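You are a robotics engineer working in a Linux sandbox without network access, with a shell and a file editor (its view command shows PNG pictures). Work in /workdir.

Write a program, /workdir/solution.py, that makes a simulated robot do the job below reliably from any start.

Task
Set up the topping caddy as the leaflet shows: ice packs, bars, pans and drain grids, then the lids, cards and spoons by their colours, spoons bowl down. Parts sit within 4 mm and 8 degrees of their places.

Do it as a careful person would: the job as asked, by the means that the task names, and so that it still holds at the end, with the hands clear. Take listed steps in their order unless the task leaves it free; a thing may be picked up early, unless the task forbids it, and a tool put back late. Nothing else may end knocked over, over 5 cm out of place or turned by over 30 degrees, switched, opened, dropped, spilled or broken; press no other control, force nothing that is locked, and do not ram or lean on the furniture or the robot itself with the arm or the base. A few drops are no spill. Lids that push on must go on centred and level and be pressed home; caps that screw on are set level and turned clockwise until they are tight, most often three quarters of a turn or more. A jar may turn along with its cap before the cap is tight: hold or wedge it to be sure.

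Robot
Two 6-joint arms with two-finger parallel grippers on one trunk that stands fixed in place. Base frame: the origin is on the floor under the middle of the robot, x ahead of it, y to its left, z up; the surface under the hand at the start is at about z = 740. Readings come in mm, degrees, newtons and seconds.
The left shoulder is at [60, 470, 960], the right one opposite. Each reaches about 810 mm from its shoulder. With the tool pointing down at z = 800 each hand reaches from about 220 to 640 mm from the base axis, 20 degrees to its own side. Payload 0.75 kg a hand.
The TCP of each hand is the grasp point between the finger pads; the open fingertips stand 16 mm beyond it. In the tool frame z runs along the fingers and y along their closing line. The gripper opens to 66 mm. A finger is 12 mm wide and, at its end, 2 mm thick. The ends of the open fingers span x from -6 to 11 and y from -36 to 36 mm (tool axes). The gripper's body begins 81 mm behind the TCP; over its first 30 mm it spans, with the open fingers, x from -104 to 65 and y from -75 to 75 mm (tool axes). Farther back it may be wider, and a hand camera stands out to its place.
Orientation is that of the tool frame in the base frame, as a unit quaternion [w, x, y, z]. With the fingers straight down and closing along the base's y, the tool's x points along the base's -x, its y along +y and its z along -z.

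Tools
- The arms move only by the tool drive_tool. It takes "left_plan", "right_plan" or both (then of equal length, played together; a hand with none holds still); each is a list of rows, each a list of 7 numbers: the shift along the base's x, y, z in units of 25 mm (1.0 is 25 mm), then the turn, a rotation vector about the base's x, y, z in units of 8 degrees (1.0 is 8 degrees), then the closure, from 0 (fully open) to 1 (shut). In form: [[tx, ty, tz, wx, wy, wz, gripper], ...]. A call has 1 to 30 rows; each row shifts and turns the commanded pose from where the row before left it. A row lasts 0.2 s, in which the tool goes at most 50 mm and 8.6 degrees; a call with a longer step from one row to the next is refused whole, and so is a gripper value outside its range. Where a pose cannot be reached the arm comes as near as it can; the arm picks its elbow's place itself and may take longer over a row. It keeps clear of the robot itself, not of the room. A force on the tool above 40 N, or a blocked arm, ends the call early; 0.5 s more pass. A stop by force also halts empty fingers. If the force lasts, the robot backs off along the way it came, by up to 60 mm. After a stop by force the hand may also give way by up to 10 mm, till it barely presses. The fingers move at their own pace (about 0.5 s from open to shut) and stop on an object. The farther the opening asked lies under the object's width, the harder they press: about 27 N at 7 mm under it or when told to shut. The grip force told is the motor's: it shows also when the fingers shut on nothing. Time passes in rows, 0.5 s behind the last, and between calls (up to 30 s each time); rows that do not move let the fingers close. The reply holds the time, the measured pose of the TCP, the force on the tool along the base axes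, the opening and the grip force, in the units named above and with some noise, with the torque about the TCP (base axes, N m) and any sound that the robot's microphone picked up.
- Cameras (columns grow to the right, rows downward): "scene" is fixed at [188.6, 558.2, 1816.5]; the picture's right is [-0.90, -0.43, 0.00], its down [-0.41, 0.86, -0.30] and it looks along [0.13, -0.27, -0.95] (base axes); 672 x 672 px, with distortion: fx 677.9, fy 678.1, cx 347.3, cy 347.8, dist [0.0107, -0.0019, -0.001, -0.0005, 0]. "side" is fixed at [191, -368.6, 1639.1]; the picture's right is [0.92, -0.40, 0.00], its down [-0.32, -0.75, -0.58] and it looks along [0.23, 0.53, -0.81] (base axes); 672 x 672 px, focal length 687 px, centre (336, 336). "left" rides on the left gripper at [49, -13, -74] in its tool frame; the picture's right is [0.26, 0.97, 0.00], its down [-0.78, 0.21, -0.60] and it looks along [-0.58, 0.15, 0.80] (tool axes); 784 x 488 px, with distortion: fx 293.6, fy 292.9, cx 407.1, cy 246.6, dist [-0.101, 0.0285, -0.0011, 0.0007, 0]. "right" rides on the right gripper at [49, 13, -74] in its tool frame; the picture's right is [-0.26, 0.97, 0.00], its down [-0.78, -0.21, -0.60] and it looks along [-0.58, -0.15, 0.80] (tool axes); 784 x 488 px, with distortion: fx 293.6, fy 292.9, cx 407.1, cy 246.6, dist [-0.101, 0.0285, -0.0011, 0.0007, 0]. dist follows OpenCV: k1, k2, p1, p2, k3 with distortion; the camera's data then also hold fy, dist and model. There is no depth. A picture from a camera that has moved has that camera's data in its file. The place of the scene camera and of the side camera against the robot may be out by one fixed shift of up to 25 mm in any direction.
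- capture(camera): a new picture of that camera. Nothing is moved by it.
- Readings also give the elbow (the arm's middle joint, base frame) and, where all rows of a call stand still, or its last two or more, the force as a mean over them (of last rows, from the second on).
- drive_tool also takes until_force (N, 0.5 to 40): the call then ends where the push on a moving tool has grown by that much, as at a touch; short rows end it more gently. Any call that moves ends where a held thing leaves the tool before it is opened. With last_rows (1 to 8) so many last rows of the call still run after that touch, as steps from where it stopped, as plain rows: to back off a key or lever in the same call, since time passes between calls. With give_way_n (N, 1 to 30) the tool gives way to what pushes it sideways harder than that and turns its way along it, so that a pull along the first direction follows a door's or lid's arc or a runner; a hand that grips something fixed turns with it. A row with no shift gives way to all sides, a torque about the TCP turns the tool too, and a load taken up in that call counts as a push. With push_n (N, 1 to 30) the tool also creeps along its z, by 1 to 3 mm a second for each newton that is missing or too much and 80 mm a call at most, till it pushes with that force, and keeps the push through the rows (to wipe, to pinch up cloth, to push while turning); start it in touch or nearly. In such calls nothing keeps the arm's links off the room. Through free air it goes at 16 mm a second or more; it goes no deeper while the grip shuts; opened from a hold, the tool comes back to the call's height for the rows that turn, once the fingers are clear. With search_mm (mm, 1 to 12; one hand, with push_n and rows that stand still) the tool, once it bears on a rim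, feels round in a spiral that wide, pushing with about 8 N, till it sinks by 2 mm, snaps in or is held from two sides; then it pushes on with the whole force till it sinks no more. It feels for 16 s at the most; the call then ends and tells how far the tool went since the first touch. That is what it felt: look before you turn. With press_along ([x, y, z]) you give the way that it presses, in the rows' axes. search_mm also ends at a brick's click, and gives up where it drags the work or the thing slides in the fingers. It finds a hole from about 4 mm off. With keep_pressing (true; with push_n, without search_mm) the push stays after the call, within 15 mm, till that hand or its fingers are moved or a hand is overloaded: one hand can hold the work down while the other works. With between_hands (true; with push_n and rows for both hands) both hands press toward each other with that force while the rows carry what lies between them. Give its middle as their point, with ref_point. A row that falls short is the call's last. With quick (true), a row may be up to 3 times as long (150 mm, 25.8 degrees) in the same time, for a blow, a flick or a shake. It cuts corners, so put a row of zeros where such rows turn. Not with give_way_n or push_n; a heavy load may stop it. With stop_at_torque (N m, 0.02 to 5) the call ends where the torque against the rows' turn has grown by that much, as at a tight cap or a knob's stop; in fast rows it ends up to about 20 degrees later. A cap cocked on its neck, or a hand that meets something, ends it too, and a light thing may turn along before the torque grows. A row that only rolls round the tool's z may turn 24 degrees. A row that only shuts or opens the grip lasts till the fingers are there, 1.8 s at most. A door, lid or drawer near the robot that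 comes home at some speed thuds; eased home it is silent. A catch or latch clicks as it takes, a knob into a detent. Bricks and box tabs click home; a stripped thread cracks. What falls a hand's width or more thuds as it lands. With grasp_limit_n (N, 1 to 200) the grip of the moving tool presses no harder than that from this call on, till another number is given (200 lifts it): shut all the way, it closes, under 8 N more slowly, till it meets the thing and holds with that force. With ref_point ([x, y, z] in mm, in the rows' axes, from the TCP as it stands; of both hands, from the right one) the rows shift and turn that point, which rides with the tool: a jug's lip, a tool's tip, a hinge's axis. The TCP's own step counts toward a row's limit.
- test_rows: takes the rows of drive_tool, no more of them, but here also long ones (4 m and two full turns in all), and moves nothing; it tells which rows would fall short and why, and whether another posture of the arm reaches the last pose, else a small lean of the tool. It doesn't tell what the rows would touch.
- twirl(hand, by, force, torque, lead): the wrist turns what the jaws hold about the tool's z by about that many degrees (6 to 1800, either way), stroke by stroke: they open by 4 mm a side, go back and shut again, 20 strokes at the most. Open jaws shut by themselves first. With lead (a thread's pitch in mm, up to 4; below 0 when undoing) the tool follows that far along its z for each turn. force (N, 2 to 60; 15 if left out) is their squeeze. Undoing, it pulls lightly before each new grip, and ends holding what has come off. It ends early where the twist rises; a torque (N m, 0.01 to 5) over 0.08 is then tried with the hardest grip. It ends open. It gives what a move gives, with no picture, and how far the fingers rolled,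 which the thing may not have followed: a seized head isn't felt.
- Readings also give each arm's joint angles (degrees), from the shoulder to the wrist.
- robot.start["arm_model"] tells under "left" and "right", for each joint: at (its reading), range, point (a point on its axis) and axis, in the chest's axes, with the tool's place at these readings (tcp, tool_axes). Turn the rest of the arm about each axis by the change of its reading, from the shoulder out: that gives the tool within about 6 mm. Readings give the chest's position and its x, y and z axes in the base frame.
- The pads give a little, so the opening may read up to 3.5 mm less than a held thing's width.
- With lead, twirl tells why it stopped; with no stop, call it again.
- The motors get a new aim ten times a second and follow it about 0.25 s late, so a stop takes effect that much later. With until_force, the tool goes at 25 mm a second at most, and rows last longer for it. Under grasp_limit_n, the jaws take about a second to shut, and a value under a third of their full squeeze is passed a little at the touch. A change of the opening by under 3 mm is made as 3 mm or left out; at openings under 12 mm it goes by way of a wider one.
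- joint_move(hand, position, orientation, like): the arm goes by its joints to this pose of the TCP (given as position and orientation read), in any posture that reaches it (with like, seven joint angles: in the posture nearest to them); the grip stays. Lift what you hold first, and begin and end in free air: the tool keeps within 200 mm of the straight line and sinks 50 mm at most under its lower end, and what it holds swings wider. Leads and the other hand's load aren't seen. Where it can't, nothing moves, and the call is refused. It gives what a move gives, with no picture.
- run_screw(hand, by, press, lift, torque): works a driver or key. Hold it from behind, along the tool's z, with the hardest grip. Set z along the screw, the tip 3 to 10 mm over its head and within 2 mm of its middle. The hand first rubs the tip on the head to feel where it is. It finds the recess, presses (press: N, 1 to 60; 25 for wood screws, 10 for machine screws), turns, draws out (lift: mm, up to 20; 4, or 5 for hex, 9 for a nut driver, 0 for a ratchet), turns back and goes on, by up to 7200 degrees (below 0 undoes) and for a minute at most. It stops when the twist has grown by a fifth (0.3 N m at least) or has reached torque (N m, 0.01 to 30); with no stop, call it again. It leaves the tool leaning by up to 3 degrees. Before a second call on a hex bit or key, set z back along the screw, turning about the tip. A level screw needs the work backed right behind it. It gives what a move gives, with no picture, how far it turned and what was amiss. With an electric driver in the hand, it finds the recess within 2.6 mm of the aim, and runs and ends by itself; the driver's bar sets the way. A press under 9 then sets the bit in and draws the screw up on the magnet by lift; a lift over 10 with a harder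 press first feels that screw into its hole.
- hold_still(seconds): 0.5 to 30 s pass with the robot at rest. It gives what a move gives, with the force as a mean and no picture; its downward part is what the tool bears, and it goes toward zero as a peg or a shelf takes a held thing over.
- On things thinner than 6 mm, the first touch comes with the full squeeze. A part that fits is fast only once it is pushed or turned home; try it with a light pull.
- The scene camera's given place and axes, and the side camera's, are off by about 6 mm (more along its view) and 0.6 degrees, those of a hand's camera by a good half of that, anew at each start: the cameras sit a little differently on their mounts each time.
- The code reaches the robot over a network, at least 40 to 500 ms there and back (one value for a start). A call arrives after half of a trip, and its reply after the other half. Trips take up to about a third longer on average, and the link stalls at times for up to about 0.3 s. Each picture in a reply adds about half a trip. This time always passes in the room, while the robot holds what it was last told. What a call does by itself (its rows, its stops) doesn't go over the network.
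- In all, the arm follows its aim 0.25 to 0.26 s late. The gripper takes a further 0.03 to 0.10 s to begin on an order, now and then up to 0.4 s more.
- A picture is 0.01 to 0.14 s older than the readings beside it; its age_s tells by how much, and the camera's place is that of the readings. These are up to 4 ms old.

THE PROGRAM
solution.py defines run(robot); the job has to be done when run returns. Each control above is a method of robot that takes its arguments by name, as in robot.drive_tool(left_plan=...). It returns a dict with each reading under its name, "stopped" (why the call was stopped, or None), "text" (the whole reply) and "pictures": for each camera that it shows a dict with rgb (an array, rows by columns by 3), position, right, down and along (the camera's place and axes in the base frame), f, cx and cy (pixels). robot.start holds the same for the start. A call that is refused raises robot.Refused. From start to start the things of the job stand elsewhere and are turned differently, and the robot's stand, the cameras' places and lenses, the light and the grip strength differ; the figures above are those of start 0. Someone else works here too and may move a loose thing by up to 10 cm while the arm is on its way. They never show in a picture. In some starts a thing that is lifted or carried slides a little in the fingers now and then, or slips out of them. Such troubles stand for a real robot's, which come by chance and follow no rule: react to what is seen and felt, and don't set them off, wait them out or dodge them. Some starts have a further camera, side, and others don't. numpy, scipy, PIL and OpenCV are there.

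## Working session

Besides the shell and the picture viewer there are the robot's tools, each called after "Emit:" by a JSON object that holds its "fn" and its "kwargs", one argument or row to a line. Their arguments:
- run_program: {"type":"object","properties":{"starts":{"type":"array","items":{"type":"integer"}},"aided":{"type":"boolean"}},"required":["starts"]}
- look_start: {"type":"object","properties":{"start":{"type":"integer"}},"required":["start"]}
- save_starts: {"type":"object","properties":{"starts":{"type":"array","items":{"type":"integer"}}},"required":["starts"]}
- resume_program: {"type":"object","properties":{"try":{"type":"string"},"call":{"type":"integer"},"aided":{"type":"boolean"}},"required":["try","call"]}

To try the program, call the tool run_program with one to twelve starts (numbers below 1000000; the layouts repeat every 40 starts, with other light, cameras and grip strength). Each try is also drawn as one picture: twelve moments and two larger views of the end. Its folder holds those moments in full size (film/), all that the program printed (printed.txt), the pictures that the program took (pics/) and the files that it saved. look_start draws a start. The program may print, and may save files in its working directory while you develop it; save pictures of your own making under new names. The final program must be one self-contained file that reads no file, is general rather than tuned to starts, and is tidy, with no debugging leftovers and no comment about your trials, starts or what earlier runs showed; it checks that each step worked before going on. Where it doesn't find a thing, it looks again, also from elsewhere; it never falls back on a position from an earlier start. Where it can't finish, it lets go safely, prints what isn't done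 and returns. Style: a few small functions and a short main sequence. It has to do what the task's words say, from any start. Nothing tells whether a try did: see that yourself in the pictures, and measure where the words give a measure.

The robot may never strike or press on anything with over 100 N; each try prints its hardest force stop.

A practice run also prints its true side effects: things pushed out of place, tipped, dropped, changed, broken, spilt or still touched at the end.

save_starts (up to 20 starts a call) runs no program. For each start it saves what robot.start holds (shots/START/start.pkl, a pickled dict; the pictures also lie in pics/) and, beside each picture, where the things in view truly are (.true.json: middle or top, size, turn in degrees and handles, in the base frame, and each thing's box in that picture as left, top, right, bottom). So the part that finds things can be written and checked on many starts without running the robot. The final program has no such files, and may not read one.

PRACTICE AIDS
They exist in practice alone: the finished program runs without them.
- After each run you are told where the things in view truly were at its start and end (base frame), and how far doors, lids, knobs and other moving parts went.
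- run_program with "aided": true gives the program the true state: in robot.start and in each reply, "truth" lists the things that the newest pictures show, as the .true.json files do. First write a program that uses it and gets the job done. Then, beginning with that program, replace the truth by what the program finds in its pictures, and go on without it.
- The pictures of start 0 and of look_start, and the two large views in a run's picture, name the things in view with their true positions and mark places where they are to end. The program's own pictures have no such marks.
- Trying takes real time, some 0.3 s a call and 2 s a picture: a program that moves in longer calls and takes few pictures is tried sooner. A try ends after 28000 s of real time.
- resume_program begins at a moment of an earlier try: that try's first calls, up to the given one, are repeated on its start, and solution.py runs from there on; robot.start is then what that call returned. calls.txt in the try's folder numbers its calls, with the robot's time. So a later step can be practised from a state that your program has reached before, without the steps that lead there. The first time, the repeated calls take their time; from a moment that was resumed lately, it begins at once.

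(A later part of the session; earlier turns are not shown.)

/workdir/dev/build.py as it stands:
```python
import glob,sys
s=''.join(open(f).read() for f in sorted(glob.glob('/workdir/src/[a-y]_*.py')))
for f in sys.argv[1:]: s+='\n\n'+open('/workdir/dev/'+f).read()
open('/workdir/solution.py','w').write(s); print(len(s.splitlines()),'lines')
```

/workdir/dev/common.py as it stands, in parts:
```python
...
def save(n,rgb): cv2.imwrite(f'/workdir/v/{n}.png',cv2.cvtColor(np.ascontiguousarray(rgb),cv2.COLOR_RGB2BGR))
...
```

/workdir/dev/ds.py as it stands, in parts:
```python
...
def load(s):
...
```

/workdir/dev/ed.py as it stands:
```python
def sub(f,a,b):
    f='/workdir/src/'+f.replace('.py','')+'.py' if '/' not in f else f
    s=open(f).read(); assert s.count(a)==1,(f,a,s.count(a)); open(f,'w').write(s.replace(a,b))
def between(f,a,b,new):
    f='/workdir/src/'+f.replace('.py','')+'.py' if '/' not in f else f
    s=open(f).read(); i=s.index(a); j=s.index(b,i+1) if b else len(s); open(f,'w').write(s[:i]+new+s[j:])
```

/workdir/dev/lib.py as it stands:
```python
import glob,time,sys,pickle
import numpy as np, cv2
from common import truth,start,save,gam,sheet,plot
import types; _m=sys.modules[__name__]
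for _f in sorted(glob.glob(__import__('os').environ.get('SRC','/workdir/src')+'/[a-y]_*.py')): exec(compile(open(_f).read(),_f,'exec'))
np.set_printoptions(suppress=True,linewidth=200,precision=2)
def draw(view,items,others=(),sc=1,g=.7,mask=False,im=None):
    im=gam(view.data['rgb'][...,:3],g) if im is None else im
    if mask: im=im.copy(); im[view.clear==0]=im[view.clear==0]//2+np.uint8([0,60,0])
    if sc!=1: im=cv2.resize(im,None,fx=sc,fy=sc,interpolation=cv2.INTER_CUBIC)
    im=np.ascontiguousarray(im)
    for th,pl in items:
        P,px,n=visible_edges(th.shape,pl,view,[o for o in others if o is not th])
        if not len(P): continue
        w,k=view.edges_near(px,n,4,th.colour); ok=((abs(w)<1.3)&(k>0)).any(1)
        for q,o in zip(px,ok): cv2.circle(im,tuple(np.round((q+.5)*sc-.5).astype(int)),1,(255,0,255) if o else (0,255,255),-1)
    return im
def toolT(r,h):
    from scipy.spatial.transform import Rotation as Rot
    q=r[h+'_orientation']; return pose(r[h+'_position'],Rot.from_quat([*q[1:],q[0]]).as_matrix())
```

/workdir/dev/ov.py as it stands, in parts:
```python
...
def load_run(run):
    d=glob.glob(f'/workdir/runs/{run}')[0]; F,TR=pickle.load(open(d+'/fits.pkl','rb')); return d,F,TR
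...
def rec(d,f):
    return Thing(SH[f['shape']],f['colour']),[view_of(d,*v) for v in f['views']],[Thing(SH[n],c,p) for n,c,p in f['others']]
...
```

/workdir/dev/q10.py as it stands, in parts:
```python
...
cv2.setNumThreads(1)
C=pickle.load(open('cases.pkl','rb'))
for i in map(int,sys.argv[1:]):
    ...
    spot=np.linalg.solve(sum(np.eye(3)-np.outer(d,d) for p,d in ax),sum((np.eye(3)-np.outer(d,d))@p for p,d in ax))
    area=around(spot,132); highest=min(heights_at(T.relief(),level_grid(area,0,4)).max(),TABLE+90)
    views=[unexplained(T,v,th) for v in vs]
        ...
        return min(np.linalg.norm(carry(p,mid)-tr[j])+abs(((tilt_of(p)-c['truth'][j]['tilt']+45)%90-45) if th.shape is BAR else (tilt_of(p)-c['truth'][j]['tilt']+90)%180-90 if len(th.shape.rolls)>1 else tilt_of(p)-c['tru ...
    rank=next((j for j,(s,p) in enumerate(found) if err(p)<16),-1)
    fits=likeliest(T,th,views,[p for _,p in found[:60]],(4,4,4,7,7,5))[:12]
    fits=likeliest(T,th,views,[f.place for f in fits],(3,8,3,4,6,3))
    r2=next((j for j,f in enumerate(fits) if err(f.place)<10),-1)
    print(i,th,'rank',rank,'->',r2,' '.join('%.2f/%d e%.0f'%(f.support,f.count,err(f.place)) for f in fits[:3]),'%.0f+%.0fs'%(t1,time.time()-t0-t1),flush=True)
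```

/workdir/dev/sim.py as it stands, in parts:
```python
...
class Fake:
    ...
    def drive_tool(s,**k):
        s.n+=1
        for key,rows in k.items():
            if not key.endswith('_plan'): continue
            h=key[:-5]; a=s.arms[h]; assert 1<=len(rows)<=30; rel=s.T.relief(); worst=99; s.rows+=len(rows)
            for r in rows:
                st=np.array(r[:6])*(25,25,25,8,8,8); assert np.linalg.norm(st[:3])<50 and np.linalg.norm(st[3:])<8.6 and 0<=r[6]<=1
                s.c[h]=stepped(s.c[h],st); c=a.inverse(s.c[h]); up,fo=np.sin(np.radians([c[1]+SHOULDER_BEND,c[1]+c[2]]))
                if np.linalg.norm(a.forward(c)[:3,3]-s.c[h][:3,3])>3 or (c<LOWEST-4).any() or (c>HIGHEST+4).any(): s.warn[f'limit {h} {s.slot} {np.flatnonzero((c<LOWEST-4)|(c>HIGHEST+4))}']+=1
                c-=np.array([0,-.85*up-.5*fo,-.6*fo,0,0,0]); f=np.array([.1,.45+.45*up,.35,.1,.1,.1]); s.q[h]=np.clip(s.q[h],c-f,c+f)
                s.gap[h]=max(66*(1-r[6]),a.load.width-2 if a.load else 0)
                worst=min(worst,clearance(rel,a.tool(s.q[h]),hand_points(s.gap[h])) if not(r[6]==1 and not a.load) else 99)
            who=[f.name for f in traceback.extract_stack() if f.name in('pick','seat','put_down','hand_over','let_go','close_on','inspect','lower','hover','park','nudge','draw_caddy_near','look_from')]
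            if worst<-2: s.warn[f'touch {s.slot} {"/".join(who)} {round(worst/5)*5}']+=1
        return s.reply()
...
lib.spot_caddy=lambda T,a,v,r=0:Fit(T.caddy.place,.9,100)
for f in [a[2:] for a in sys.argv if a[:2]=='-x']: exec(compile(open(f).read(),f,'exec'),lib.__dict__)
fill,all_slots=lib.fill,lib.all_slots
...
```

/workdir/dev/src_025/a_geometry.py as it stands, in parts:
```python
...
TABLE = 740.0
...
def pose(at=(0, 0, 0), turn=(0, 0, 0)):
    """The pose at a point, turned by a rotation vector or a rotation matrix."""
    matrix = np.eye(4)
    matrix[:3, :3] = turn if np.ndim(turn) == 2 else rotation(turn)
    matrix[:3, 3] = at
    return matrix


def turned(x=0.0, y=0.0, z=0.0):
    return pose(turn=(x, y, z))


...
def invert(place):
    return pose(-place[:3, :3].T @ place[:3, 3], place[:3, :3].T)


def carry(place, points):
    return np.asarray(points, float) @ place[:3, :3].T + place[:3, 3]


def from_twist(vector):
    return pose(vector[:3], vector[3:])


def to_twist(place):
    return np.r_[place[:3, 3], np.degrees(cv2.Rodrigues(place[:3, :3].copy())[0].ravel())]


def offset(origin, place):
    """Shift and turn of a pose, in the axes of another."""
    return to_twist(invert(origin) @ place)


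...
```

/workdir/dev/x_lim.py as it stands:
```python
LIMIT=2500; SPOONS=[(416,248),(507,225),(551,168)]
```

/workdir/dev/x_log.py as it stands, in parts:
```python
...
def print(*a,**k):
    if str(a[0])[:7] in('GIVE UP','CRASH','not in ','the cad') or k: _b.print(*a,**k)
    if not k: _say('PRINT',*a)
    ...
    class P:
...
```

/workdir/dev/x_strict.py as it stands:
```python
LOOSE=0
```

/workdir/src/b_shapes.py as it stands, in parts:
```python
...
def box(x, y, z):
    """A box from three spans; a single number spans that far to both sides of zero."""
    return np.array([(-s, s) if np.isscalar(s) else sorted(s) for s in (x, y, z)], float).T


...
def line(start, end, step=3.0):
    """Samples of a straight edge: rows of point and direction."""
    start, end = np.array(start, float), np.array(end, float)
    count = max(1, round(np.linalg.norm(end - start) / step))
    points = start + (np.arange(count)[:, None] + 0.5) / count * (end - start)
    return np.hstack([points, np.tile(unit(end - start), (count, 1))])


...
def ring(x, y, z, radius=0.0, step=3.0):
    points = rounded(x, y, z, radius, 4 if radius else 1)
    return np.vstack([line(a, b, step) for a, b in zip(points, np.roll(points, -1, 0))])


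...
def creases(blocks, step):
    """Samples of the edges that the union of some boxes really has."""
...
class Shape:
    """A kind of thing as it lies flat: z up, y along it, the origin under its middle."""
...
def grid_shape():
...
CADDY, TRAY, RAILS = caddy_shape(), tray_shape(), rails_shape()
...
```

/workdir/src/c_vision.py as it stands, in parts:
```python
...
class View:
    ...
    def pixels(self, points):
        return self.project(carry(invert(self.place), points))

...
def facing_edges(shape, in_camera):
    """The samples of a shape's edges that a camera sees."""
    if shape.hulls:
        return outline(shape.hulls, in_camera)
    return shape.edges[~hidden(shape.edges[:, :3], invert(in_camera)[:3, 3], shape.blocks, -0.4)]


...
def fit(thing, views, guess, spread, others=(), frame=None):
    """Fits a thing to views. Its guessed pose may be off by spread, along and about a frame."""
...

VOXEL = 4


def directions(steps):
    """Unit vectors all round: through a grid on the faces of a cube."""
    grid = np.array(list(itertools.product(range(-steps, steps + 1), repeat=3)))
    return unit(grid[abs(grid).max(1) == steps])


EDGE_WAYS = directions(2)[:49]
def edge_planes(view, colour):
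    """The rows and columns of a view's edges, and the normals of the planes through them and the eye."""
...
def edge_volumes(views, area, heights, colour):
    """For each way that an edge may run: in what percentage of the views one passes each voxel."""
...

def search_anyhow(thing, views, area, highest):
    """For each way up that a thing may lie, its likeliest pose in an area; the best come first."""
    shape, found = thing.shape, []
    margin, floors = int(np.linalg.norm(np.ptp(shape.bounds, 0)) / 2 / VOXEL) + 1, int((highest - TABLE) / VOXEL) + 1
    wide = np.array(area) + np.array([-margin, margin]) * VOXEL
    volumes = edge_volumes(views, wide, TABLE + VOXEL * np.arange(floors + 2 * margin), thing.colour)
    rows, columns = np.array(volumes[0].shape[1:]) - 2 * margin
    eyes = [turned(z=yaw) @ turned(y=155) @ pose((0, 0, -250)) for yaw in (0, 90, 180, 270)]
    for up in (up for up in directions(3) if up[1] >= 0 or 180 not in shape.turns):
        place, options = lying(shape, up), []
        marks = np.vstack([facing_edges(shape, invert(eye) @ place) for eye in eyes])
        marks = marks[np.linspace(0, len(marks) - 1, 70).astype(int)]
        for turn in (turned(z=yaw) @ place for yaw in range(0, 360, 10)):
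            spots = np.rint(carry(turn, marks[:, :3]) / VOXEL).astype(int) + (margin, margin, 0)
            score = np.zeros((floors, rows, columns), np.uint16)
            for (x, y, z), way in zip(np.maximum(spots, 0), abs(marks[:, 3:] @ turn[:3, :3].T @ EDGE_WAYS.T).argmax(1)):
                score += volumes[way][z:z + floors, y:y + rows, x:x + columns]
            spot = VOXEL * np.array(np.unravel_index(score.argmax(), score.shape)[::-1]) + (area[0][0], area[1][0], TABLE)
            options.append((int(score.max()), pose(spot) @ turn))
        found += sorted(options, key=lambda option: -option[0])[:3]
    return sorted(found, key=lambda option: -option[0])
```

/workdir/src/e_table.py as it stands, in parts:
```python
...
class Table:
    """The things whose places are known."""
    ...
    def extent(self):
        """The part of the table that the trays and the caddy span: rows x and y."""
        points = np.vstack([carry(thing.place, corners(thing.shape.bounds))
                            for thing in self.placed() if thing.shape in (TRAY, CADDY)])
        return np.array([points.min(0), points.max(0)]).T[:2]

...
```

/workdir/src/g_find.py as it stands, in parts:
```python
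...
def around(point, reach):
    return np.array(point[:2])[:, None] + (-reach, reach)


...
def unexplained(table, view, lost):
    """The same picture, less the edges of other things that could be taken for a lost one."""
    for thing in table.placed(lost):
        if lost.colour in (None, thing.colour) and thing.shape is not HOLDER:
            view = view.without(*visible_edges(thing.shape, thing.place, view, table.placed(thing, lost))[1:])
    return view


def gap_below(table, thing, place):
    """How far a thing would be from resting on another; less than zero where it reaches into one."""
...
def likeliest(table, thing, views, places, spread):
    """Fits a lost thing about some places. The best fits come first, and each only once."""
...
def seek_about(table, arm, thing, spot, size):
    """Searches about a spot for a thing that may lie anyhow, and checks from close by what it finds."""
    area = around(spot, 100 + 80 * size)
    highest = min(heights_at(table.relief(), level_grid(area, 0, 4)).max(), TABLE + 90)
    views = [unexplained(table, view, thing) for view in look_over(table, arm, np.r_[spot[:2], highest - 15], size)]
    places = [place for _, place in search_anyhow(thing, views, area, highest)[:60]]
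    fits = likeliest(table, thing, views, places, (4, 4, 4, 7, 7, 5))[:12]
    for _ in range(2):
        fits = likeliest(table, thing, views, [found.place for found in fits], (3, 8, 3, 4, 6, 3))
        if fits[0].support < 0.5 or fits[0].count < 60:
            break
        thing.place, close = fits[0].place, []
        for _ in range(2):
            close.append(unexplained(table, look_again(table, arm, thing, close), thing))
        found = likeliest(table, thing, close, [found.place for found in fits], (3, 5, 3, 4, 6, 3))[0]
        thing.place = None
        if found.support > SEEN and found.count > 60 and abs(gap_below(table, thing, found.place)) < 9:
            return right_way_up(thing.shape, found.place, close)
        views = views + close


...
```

View /workdir/v/a.png

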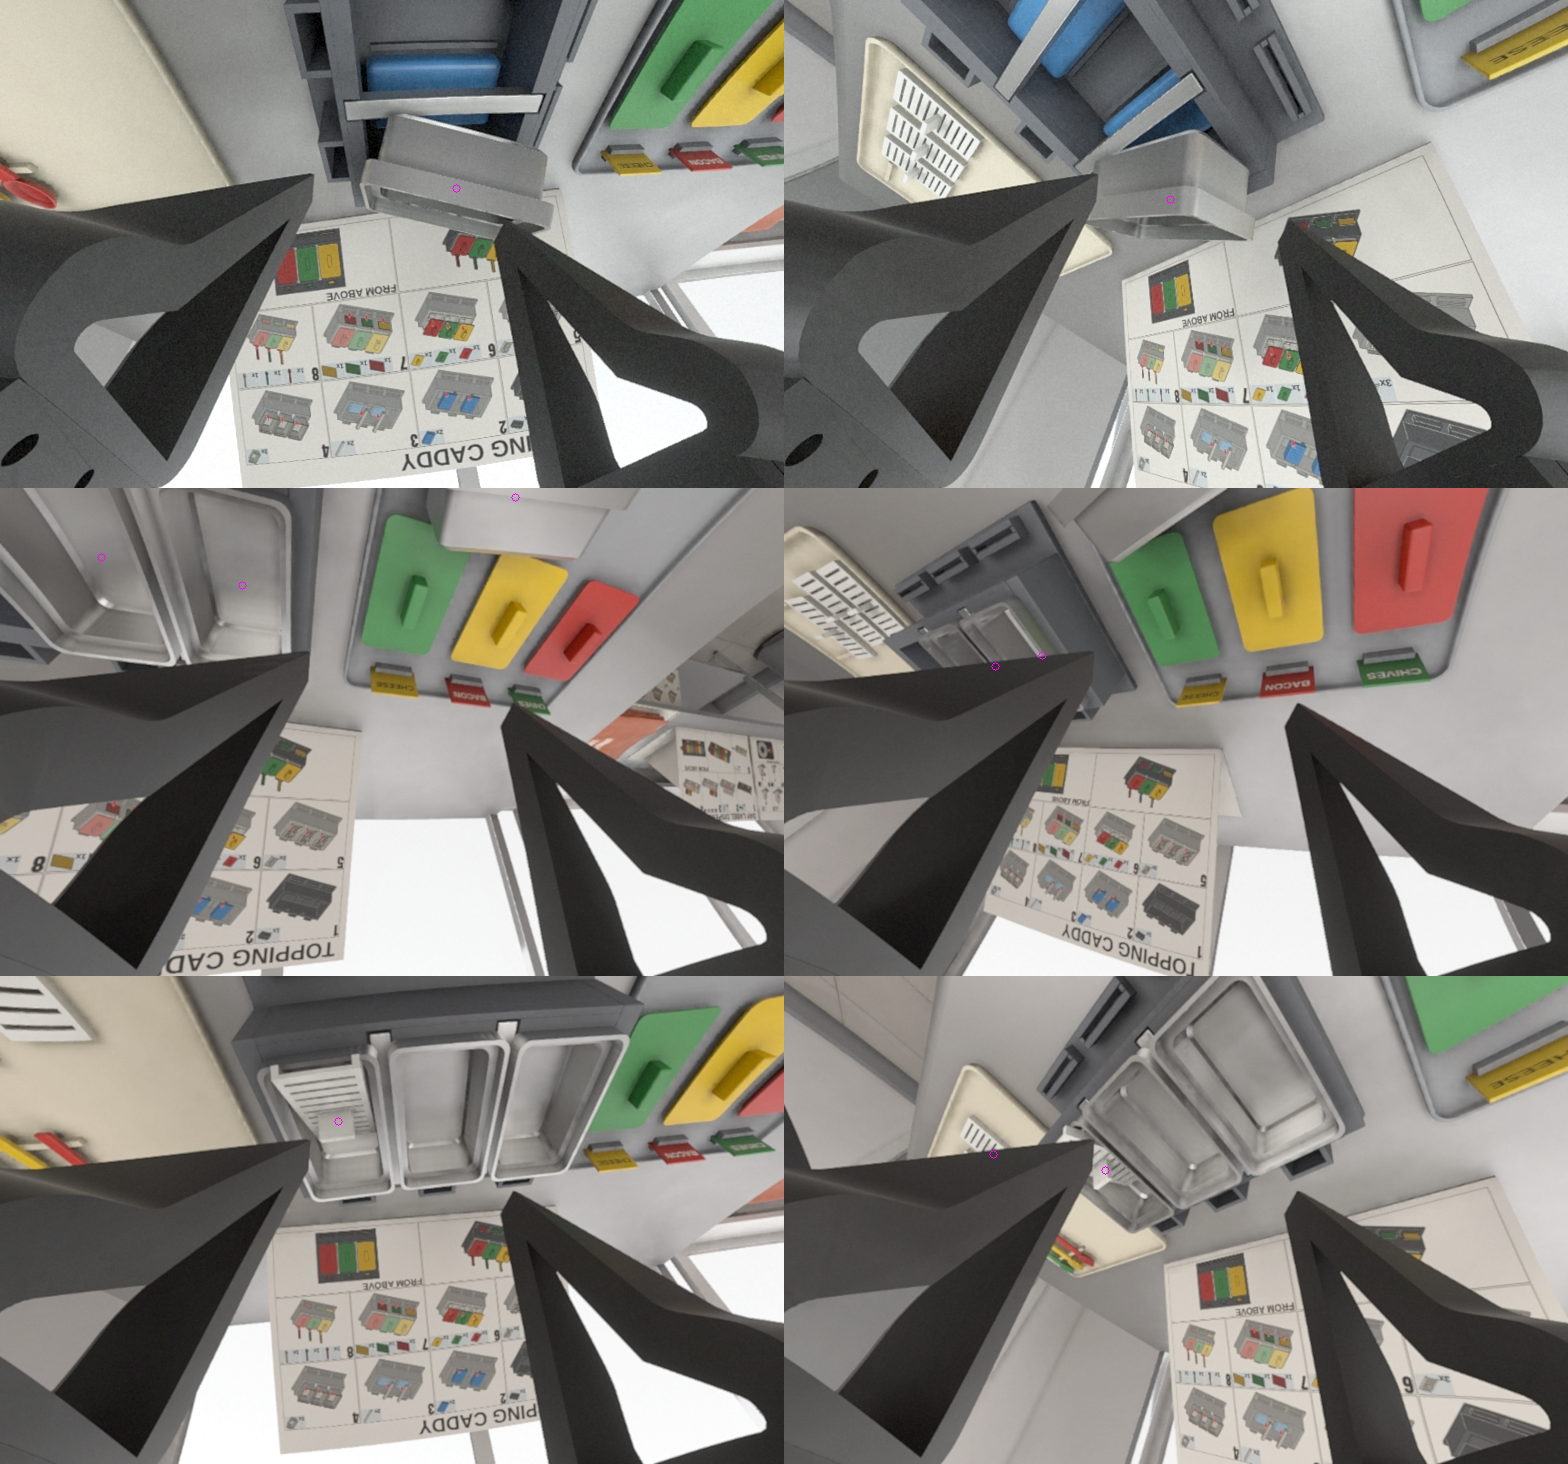

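```bash
cd /workdir/dev; sed -i "s/' '.join('%.2f\/%d e%.0f'%(f.support,f.count,err(f.place)) for f in fits\[:3\])/' '.join('%.2f\/%d e%.0f'%(f.support,f.count,err(f.place))+(str(carry(f.place,mid).round()) if err(f.place)>25 else '') for f in fits[:3])/" q10.py
sed -i "s/area=around(spot,132);/area=np.clip(around(spot,132).T,*(T.extent()+((-20,15),(-150,150))).T).T;/" q10.py
(timeout 560 python q10.py 0 13 > o1.txt 2>&1 &) ; timeout 560 python q10.py 25 23 > o2.txt 2>&1; sleep 8; cat o1.txt o2.txt
```

```text
0 pan rank 10 -> 0 0.72/1856 e6 0.44/997 e41[539. 161. 827.] 0.42/1066 e85[606. 178. 786.] 6+16s
13 drain grid rank 0 -> 0 0.93/1407 e3 0.82/1358 e10 0.61/1400 e11 8+7s
25 drain grid rank -1 -> -1 0.63/912 e230[706.  29. 765.] 0.63/627 e183[692.   2. 783.] 0.61/621 e182[692.   4. 784.] 7+11s
23 bar rank 2 -> 0 0.73/786 e4 0.70/813 e13 0.93/188 e181[470.  70. 753.] 5+9s
```

```bash
cd /workdir/dev; cat > /tmp/e4.py <<'EOF'
import sys; sys.path.insert(0,'/workdir/dev')
from ed import *
sub('c_vision','VOXEL = 4\n','VOXEL, TILE = 4, 17\n')
between('c_vision','def search_anyhow',None,'''def search_anyhow(thing, views, area, highest):
    """The likeliest poses of a thing, whichever way up, in each of the likeliest parts of an area."""
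    shape = thing.shape
    margin, floors = int(np.linalg.norm(np.ptp(shape.bounds, 0)) / 2 / VOXEL) + 1, int((highest - TABLE) / VOXEL) + 1
    wide = np.array(area) + np.array([-margin, margin]) * VOXEL
    volumes = edge_volumes(views, wide, TABLE + VOXEL * np.arange(floors + 2 * margin), thing.colour)
    rows, columns = np.array(volumes[0].shape[1:]) - 2 * margin
    eyes = [turned(z=yaw) @ turned(y=155) @ pose((0, 0, -250)) for yaw in (0, 90, 180, 270)]
    tiles = {corner: [] for corner in itertools.product(range(0, columns, TILE), range(0, rows, TILE))}
    for place in (lying(shape, up) for up in directions(3) if up[1] >= 0 or 180 not in shape.turns):
        marks = np.vstack([facing_edges(shape, invert(eye) @ place) for eye in eyes])
        marks = marks[np.linspace(0, len(marks) - 1, 70).astype(int)]
        for turn in (turned(z=yaw) @ place for yaw in range(0, 360, 10)):
            spots = np.rint(carry(turn, marks[:, :3]) / VOXEL).astype(int) + (margin, margin, 0)
            score = np.zeros((floors, rows, columns), np.uint16)
            for (x, y, z), way in zip(np.maximum(spots, 0), abs(marks[:, 3:] @ turn[:3, :3].T @ EDGE_WAYS.T).argmax(1)):
                score += volumes[way][z:z + floors, y:y + rows, x:x + columns]
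            for (x, y), options in tiles.items():
                part = score[:, y:y + TILE, x:x + TILE]
                spot = np.unravel_index(part.argmax(), part.shape)
                options.append((-int(part[spot]), x + spot[2], y + spot[1], spot[0], len(options), turn))
    ranked = sorted((sorted(options) for options in tiles.values()), key=lambda options: options[0][0])
    return [pose(VOXEL * np.array(option[1:4]) + (*area[:, 0], TABLE)) @ option[-1]
            for options, count in zip(ranked, (30, 20, 12, 10, 8, 8)) for option in options[:count]]
''')
sub('g_find','''    area = around(spot, 100 + 80 * size)
''','''    bounds = table.extent() + ((-20, 10), (-150, 150))
    spot = np.clip(spot[:2], *bounds.T)
    area = np.clip(around(spot, 100 + 80 * size), bounds[:, :1], bounds[:, 1:])
''')
sub('g_find','np.r_[spot[:2], highest - 15]','np.r_[spot, highest - 15]')
sub('g_find','''    places = [place for _, place in search_anyhow(thing, views, area, highest)[:60]]
    fits = likeliest(table, thing, views, places, (4, 4, 4, 7, 7, 5))[:12]''','''    fits = likeliest(table, thing, views, search_anyhow(thing, views, area, highest), (4, 4, 4, 7, 7, 5))[:12]''')
EOF
python /tmp/e4.py; sed -i 's/for j,(s,p) in enumerate(found)/for j,p in enumerate(found)/; s/\[p for _,p in found\[:60\]\]/found/; s/(-20,15)/(-20,10)/' q10.py
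(timeout 560 python q10.py 0 4 5 6 10 11 15 17 > o1.txt 2>&1 &) ; timeout 560 python q10.py 25 12 13 22 23 24 21 27 > o2.txt 2>&1; sleep 15; cat o1.txt o2.txt
```

```text
0 pan rank 50 -> 0 0.72/1855 e6 0.44/986 e41[539. 161. 827.] 0.45/1036 e125[611.  84. 774.] 6+21s
4 bar rank 0 -> 0 0.75/928 e5 0.58/918 e5 0.52/771 e9 6+16s
5 bar rank 0 -> 0 0.78/883 e7 0.56/935 e18 0.57/790 e16 4+15s
6 drain grid rank 0 -> 0 0.93/1351 e3 0.82/1258 e9 0.77/1158 e18 9+18s
10 bar rank 0 -> 0 0.61/675 e10 0.56/736 e7 0.53/593 e25[ 427. -244.  765.] 6+17s
11 bar rank 0 -> 0 0.71/804 e3 0.69/848 e5 0.67/828 e6 6+17s
15 green lid rank 0 -> 0 0.92/261 e4 0.77/253 e57[603. 211. 760.] 0.69/261 e60[598. 212. 763.] 12+13s
17 green card rank 0 -> 0 0.94/340 e5 0.47/302 e37[601. 262. 771.] 0.47/286 e28[597. 252. 774.] 7+10s
25 drain grid rank -1 -> -1 0.64/626 e184[694.   4. 782.] 0.55/985 e175[689.  35. 784.] 0.62/797 e186[699.  33. 779.] 7+14s
12 pan rank 0 -> 0 0.75/1999 e4 0.57/2005 e10 0.59/1092 e61[435. 368. 775.] 7+22s
13 drain grid rank 0 -> 0 0.93/1408 e3 0.83/1357 e10 0.99/189 e72[446. -72. 748.] 7+17s
22 bar rank 0 -> 0 0.75/605 e8 0.58/702 e94[ 407. -126.  745.] 0.46/793 e103[ 407. -121.  752.] 8+17s
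23 bar rank 2 -> 0 0.73/786 e4 0.94/184 e176[470.  67. 751.] 0.93/188 e181[470.  70. 753.] 9+18s
24 pan rank -1 -> -1 0.53/785 e273[658. 198. 791.] 0.53/875 e254[664. 244. 789.] 0.46/977 e254[647. 214. 798.] 13+22s
21 blue ice pack rank 0 -> 0 0.99/547 e5 0.49/581 e25 0.49/576 e22 6+12s
27 yellow lid rank 0 -> 0 1.00/673 e2 0.97/672 e72[550. 410. 746.] 0.57/670 e16 6+10s
```

```bash
cd /workdir/dev; cat > /tmp/v2.py <<'EOF'
import sys; sys.path.insert(0,'/workdir/dev')
from ov import *
C=pickle.load(open('cases.pkl','rb')); c=C[25]
th,vs,ot=rec(c['d'],c['f']); T=Table(); T.things=ot; T.caddy=[x for x in ot if x.shape is CADDY][0]
views=[unexplained(T,v,th) for v in vs]; mid=pose(th.shape.bounds.mean(0))
g=[pose((520,37,815),(0,0,-90))@turned(x=a)@invert(mid) for a in (-32,32)]
fits=likeliest(T,th,views,g*3,(4,4,4,7,7,5))
for f in fits: print(f.support,f.count,to_twist(f.place@mid),gap_below(T,th,f.place))
area=around((520,37),40); P=search_anyhow(th,views,area,TABLE+90)
print([ (carry(p,mid[:3,3]).round(),p[2,:3].round(1)) for p in P[:5]])
ims=[]
for v in views:
    im=draw(v,[(th,fits[0].place)],ot,sc=2); im2=im.copy(); r,cc,_=edge_planes(v,None); im2[2*r,2*cc]=(255,255,0)
    u=(2*v.pixels(np.array([520,37,815.]))).astype(int); u=np.clip(u,130,(1568-130,976-130))
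    ims.append(np.vstack([x[u[1]-130:u[1]+130,u[0]-130:u[0]+130] for x in (im,im2)]))
save('a',np.hstack(ims))
EOF
python /tmp/v2.py
```

```text
0.7062374245472837 994 [517.7   35.4  814.65 -25.65  25.13 -87.69] 0.7598576043989169
0.25742574257425743 1111 [516.36  35.39 816.83  26.35 -31.77 -85.94] -0.8223526260017024
0.25309734513274335 1130 [520.53  39.44 811.93  28.63 -30.34 -86.7 ] -1.4935007625930439
0.245088868101029 1069 [518.75  37.23 811.88  22.32 -29.77 -86.36] -1.4289912479644045
[(array([532.,  37., 798.]), array([-0.6,  0.6, -0.6])), (array([540.,  29., 790.]), array([-0.5,  0.5, -0.7])), (array([532.,  37., 794.]), array([-0.5,  0.5, -0.7])), (array([540.,  33., 789.]), array([-0.7,  0.5, -0.5])), (array([520.,  29., 797.]), array([ 0. ,  0.6, -0.8]))]
```

View /workdir/v/a.png

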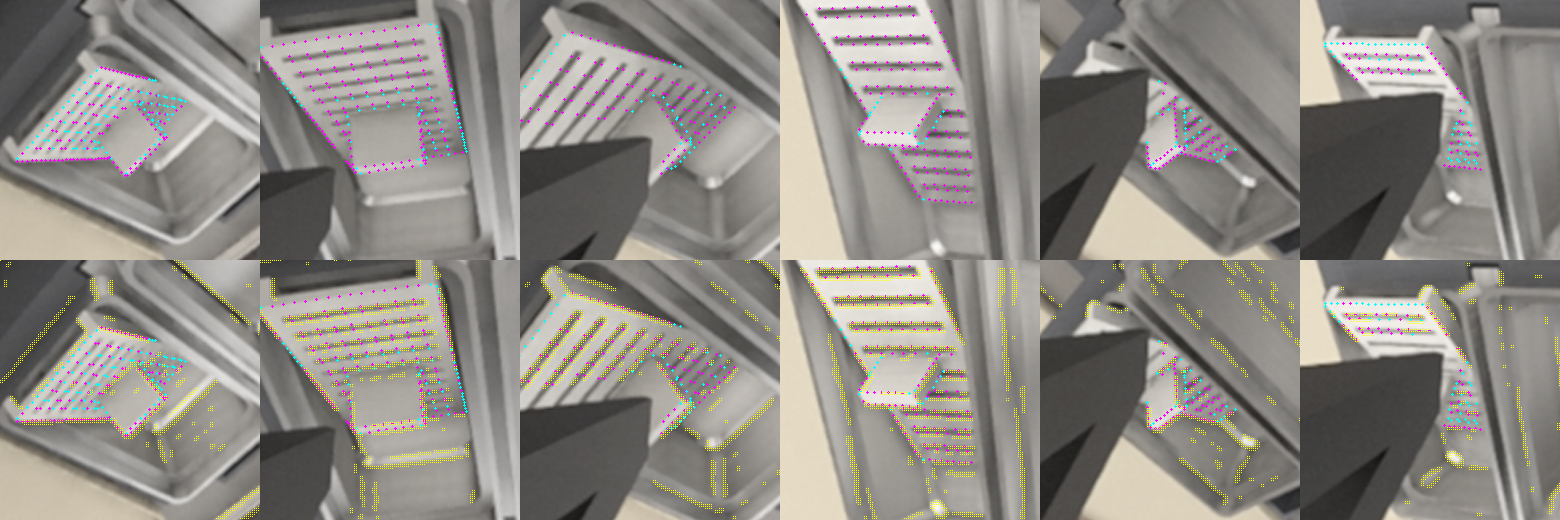

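```bash
cd /workdir/dev; cat > /tmp/e5.py <<'EOF'
import sys; sys.path.insert(0,'/workdir/dev')
from ed import *
between('b_shapes','def grid_shape','def lid_shape','''def grid_shape():
    blocks = [box(12, 2.5, (9, 29)), box(24.5, 46, (6, 9)), *(box((side * 21.5, side * 24.5), 46, (0, 9)) for side in (-1, 1))]
    slots, underside = (np.vstack([line((-20, y + side, z), (20, y + side, z), 5)
                                   for y in 8.6 * np.arange(-4.5, 5) for side in (-1.25, 1.25)]) for z in (9, 6))
    plate, tab = ring(24.5, 46, 9), creases(blocks[:1], 3)
    return Shape("drain grid", blocks, np.vstack([plate, slots, tab[tab[:, 2] > 10], underside]),
                 marks=np.vstack([plate[::2], slots[::3]]))


''')
EOF
python /tmp/e5.py; (timeout 560 python q10.py 6 13 > o1.txt 2>&1 &) ; timeout 560 python q10.py 25 26 > o2.txt 2>&1; sleep 5; cat o1.txt o2.txt; python /tmp/v2.py | tail -1
```

```text
6 drain grid rank 0 -> 0 0.93/1351 e3 0.82/1258 e9 0.77/1158 e18 8+20s
13 drain grid rank 0 -> 0 0.93/1408 e3 0.77/1435 e8 0.96/1015 e73[446. -72. 747.] 8+20s
25 drain grid rank -1 -> -1 0.65/1170 e237[701. 105. 762.] 0.64/1214 e238[701. 107. 762.] 0.63/1213 e234[701.  97. 762.] 7+20s
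26 drain grid rank -1 -> -1 0.90/1555 e291[ 432. -223.  758.] 0.76/1605 e290[ 441. -225.  758.] 0.94/1120 e333[ 432. -223.  745.] 4+20s
[(array([528.,  29., 784.]), array([ 0.7,  0.2, -0.7])), (array([532.,  29., 780.]), array([ 0.6,  0.4, -0.6])), (array([540.,   5., 779.]), array([-0.7,  0. , -0.7])), (array([532.,  21., 798.]), array([-0.8,  0. , -0.6])), (array([504.,  37., 809.]), array([ 0. ,  0.7, -0.7]))]
```

```bash
cd /workdir/dev; cat > /tmp/v3.py <<'EOF'
import sys; sys.path.insert(0,'/workdir/dev')
from ov import *
C=pickle.load(open('cases.pkl','rb')); c=C[25]
th,vs,ot=rec(c['d'],c['f']); T=Table(); T.things=ot; T.caddy=[x for x in ot if x.shape is CADDY][0]
views=[unexplained(T,v,th) for v in vs]; mid=pose(th.shape.bounds.mean(0))
true=from_twist(np.array([517.7,35.4,814.65,-25.65,25.13,-87.69]))@invert(mid)
area=around((520,37),40); P=search_anyhow(th,views,area,TABLE+90)
wide=around((520,37),120); vol=edge_volumes(views,wide,TABLE+4*np.arange(50),None)
eyes=[turned(z=yaw) @ turned(y=155) @ pose((0, 0, -250)) for yaw in (0, 90, 180, 270)]
def sc(p):
    pl=pose(-carry(pose(turn=p[:3,:3]),mid[:3,3]))@pose(turn=p[:3,:3])
    m=np.vstack([facing_edges(th.shape,invert(e)@pl) for e in eyes]); n=len(m); m=m[np.linspace(0,len(m)-1,70).astype(int)]
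    s=np.rint((carry(p,m[:,:3])-(*wide[:,0],TABLE))/4).astype(int); w=abs(m[:,3:]@p[:3,:3].T@EDGE_WAYS.T).argmax(1)
    v=np.array([vol[k][z,y,x] for (x,y,z),k in zip(s,w)]); return n,v.mean().round(1),np.percentile(v,[10,50,90])
print('true',sc(true))
for p in P[:30:4]: print(carry(p,mid[:3,3]).round(),p[2,:3].round(1),sc(p),round(gap_below(T,th,p),1))
EOF
python /tmp/v3.py
```

```text
true (1097, np.float64(47.0), array([24.8, 47.5, 74. ]))
[528.  29. 784.] [ 0.7  0.2 -0.7] (771, np.float64(53.8), array([23.9, 56. , 83.1])) -1.5
[504.  37. 809.] [ 0.   0.7 -0.7] (816, np.float64(50.3), array([25. , 53. , 65.5])) -1.2
[540.  13. 768.] [ 0.7  0.2 -0.7] (790, np.float64(50.2), array([17. , 54. , 74.3])) -7.0
[532.  33. 778.] [ 0.9  0.3 -0.3] (779, np.float64(49.7), array([24.9, 50.5, 70.3])) -7.1
[496.  41. 817.] [-0.2  0.7 -0.7] (833, np.float64(48.2), array([11.8, 52. , 71.1])) -1.2
[532.  33. 783.] [ 0.8  0.5 -0.3] (785, np.float64(48.7), array([21.6, 51. , 73.2])) -5.8
[512.  21. 793.] [-0.3  0.9  0.3] (944, np.float64(50.7), array([20.9, 52. , 74. ])) -6.8
[524.  33. 785.] [ 0.7  0.5 -0.5] (675, np.float64(52.5), array([20.5, 56.5, 71. ])) -5.5
```

```bash
cd /workdir/dev; cat > /tmp/e6.py <<'EOF'
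import sys; sys.path.insert(0,'/workdir/dev')
from ed import *
sub('c_vision','''        marks = marks[np.linspace(0, len(marks) - 1, 70).astype(int)]
''','''        odds = len(marks) ** 0.2 * (1 + 0.07 * place[2, 2])    # many edges tell more, and most things land upright
        marks = marks[np.linspace(0, len(marks) - 1, 70).astype(int)]
''')
sub('c_vision','(-int(part[spot]), x','(-odds * part[spot], x')
EOF
python /tmp/e6.py; (timeout 560 python q10.py 0 4 5 6 10 15 17 > o1.txt 2>&1 &) ; timeout 560 python q10.py 25 12 13 22 23 21 27 > o2.txt 2>&1; sleep 10; cat o1.txt o2.txt
```

```text
0 pan rank 50 -> 0 0.72/1855 e6 0.46/1040 e125[610.  83. 775.] 0.41/1146 e77[601. 181. 793.] 8+26s
4 bar rank 0 -> 0 0.74/930 e5 0.55/902 e5 0.53/751 e10 6+18s
5 bar rank 0 -> 0 0.78/883 e7 0.57/905 e18 0.57/824 e11 6+14s
6 drain grid rank 0 -> 0 0.93/1351 e3 0.81/1255 e10 0.77/1158 e18 9+17s
10 bar rank 2 -> 0 0.63/677 e3 0.57/705 e6 0.53/570 e24 7+17s
15 green lid rank 0 -> 0 0.92/263 e4 0.77/253 e57[603. 211. 760.] 0.34/376 e27[628. 231. 766.] 11+15s
17 green card rank 0 -> 0 0.94/340 e5 0.50/301 e29[602. 259. 767.] 0.47/300 e36[601. 262. 771.] 8+11s
25 drain grid rank 72 -> 0 0.70/994 e3 0.60/1250 e176[688.   7. 784.] 0.61/1264 e188[700.  31. 778.] 9+20s
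12 pan rank 0 -> 0 0.75/1999 e4 0.68/1998 e5 0.58/2006 e10 9+27s
13 drain grid rank 0 -> 0 0.93/1408 e3 0.82/1360 e10 0.77/1435 e8 11+19s
22 bar rank 0 -> 0 0.75/602 e8 0.67/447 e6 0.54/702 e88[ 407. -124.  747.] 9+16s
23 bar rank 0 -> 0 0.73/786 e4 0.94/184 e176[470.  67. 751.] 0.95/178 e208[471.  97. 752.] 8+18s
21 blue ice pack rank 0 -> 0 0.99/547 e5 0.83/542 e5 0.52/574 e21 9+15s
27 yellow lid rank 0 -> 0 1.00/673 e2 0.97/672 e72[550. 410. 746.] 0.57/670 e16 8+11s
```

```bash
cd /workdir/dev; cat > /tmp/v4.py <<'EOF'
import sys; sys.path.insert(0,'/workdir/dev')
from ov import *
import collections
cv2.setNumThreads(1)
R=collections.defaultdict(list)
for run in ('025_start2','025_start6','025_start7'):
    d,F,TR=load_run(run)
    for f in F:
        if f['shape']=='pan' and f['support']>.5 and f['who'] in('refit','fit_about','pick','take_stock') and len(R[f['who']])<25:
            th,vs,ot=rec(d,f); r=fit(th,vs,f['guess'],f['spread'],ot,f['frame']); R[f['who']].append((f['support'],r.support,r.count/f['count'],abs(offset(f['place'],r.place)).max()))
for k,v in R.items(): v=np.array(v); print(k,len(v),v.mean(0),v.min(0)[:2],v.max(0)[2:])
EOF
(timeout 300 python /tmp/v4.py > o1.txt 2>&1 &); timeout 500 python sim.py 1 4 9 -xx_log.py -xx_strict.py; cat o1.txt
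```

```text
take_stock 25 [0.82 0.82 1.07 0.47] [0.68 0.68] [1.24 1.59]
refit 25 [0.79 0.76 1.06 0.31] [0.69 0.68] [1.12 1.89]
pick 15 [0.72 0.72 1.01 0.03] [0.54 0.54] [1.09 0.41]
fit_about 25 [0.73 0.72 1.02 0.09] [0.64 0.65] [1.14 0.9 ]
```

```bash
cd /workdir/dev; tail -5 log.txt | cut -c1-200; wc -l log.txt
```

```text
 498 2387 c2849      R grip 16 gap 16.0 force 0 moved [0. 0. 0. 0. 0. 0.]
 498 2388 c2850      R creep [364.9 -59.1 791.4] d 20 miss [0.  0.4 1.3] [ 0.1 -0.   0. ] q [ 58  57  52 -11  89 -32] gap 16.0 F [0 0 0]
 498 2389 c2851      R follow [364.9 -47.1 824.3] d 34 miss [-0.2  0.1 -0.1] [-0.1  0.1  0. ] q [ 59  57  44 -11  96 -33] gap 66.0 F [0 0 0]
 498 2389 c2851  PRINT the fingers did not get a good hold of the drain grid
 498 2389 c2851  plan 
4404 log.txt
```

```bash
cd /workdir/dev; python - <<'EOF'
from ed import *
f='/workdir/dev/sim.py'
sub(f,'a.load.width-2 if a.load else 0)','a.load.width-.7 if a.load else W.get(h,0))')
sub(f,"for f in [a[2:] for a in sys.argv","""W={}; _co=lib.close_on
def co(T,th,pl,o):
    W[o.arm.side]=o.grasp.width-.7
    try: _co(T,th,pl,o)
    finally: W.clear()
lib.close_on=co
for f in [a[2:] for a in sys.argv""")
EOF
(timeout 280 python sim.py 9 > o1.txt 2>&1 &) ; timeout 280 python sim.py 1 -xx_log.py -xx_strict.py; cat o1.txt
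```

```text
1 40 41 37 37 20 20 21 20 20 39 18 18 19 19 19 19 35 36 36 calls 516 59s {} {}
```

```bash
cd /workdir; cat dev/o1.txt; python dev/build.py x_log.py x_strict.py x_guard.py x_lim.py
```

```text
9 40 41 19 36 20 20 20 21 39 39 18 18 18 19 19 30 35 35 35 calls 524 59s {} {}
2316 lines
```

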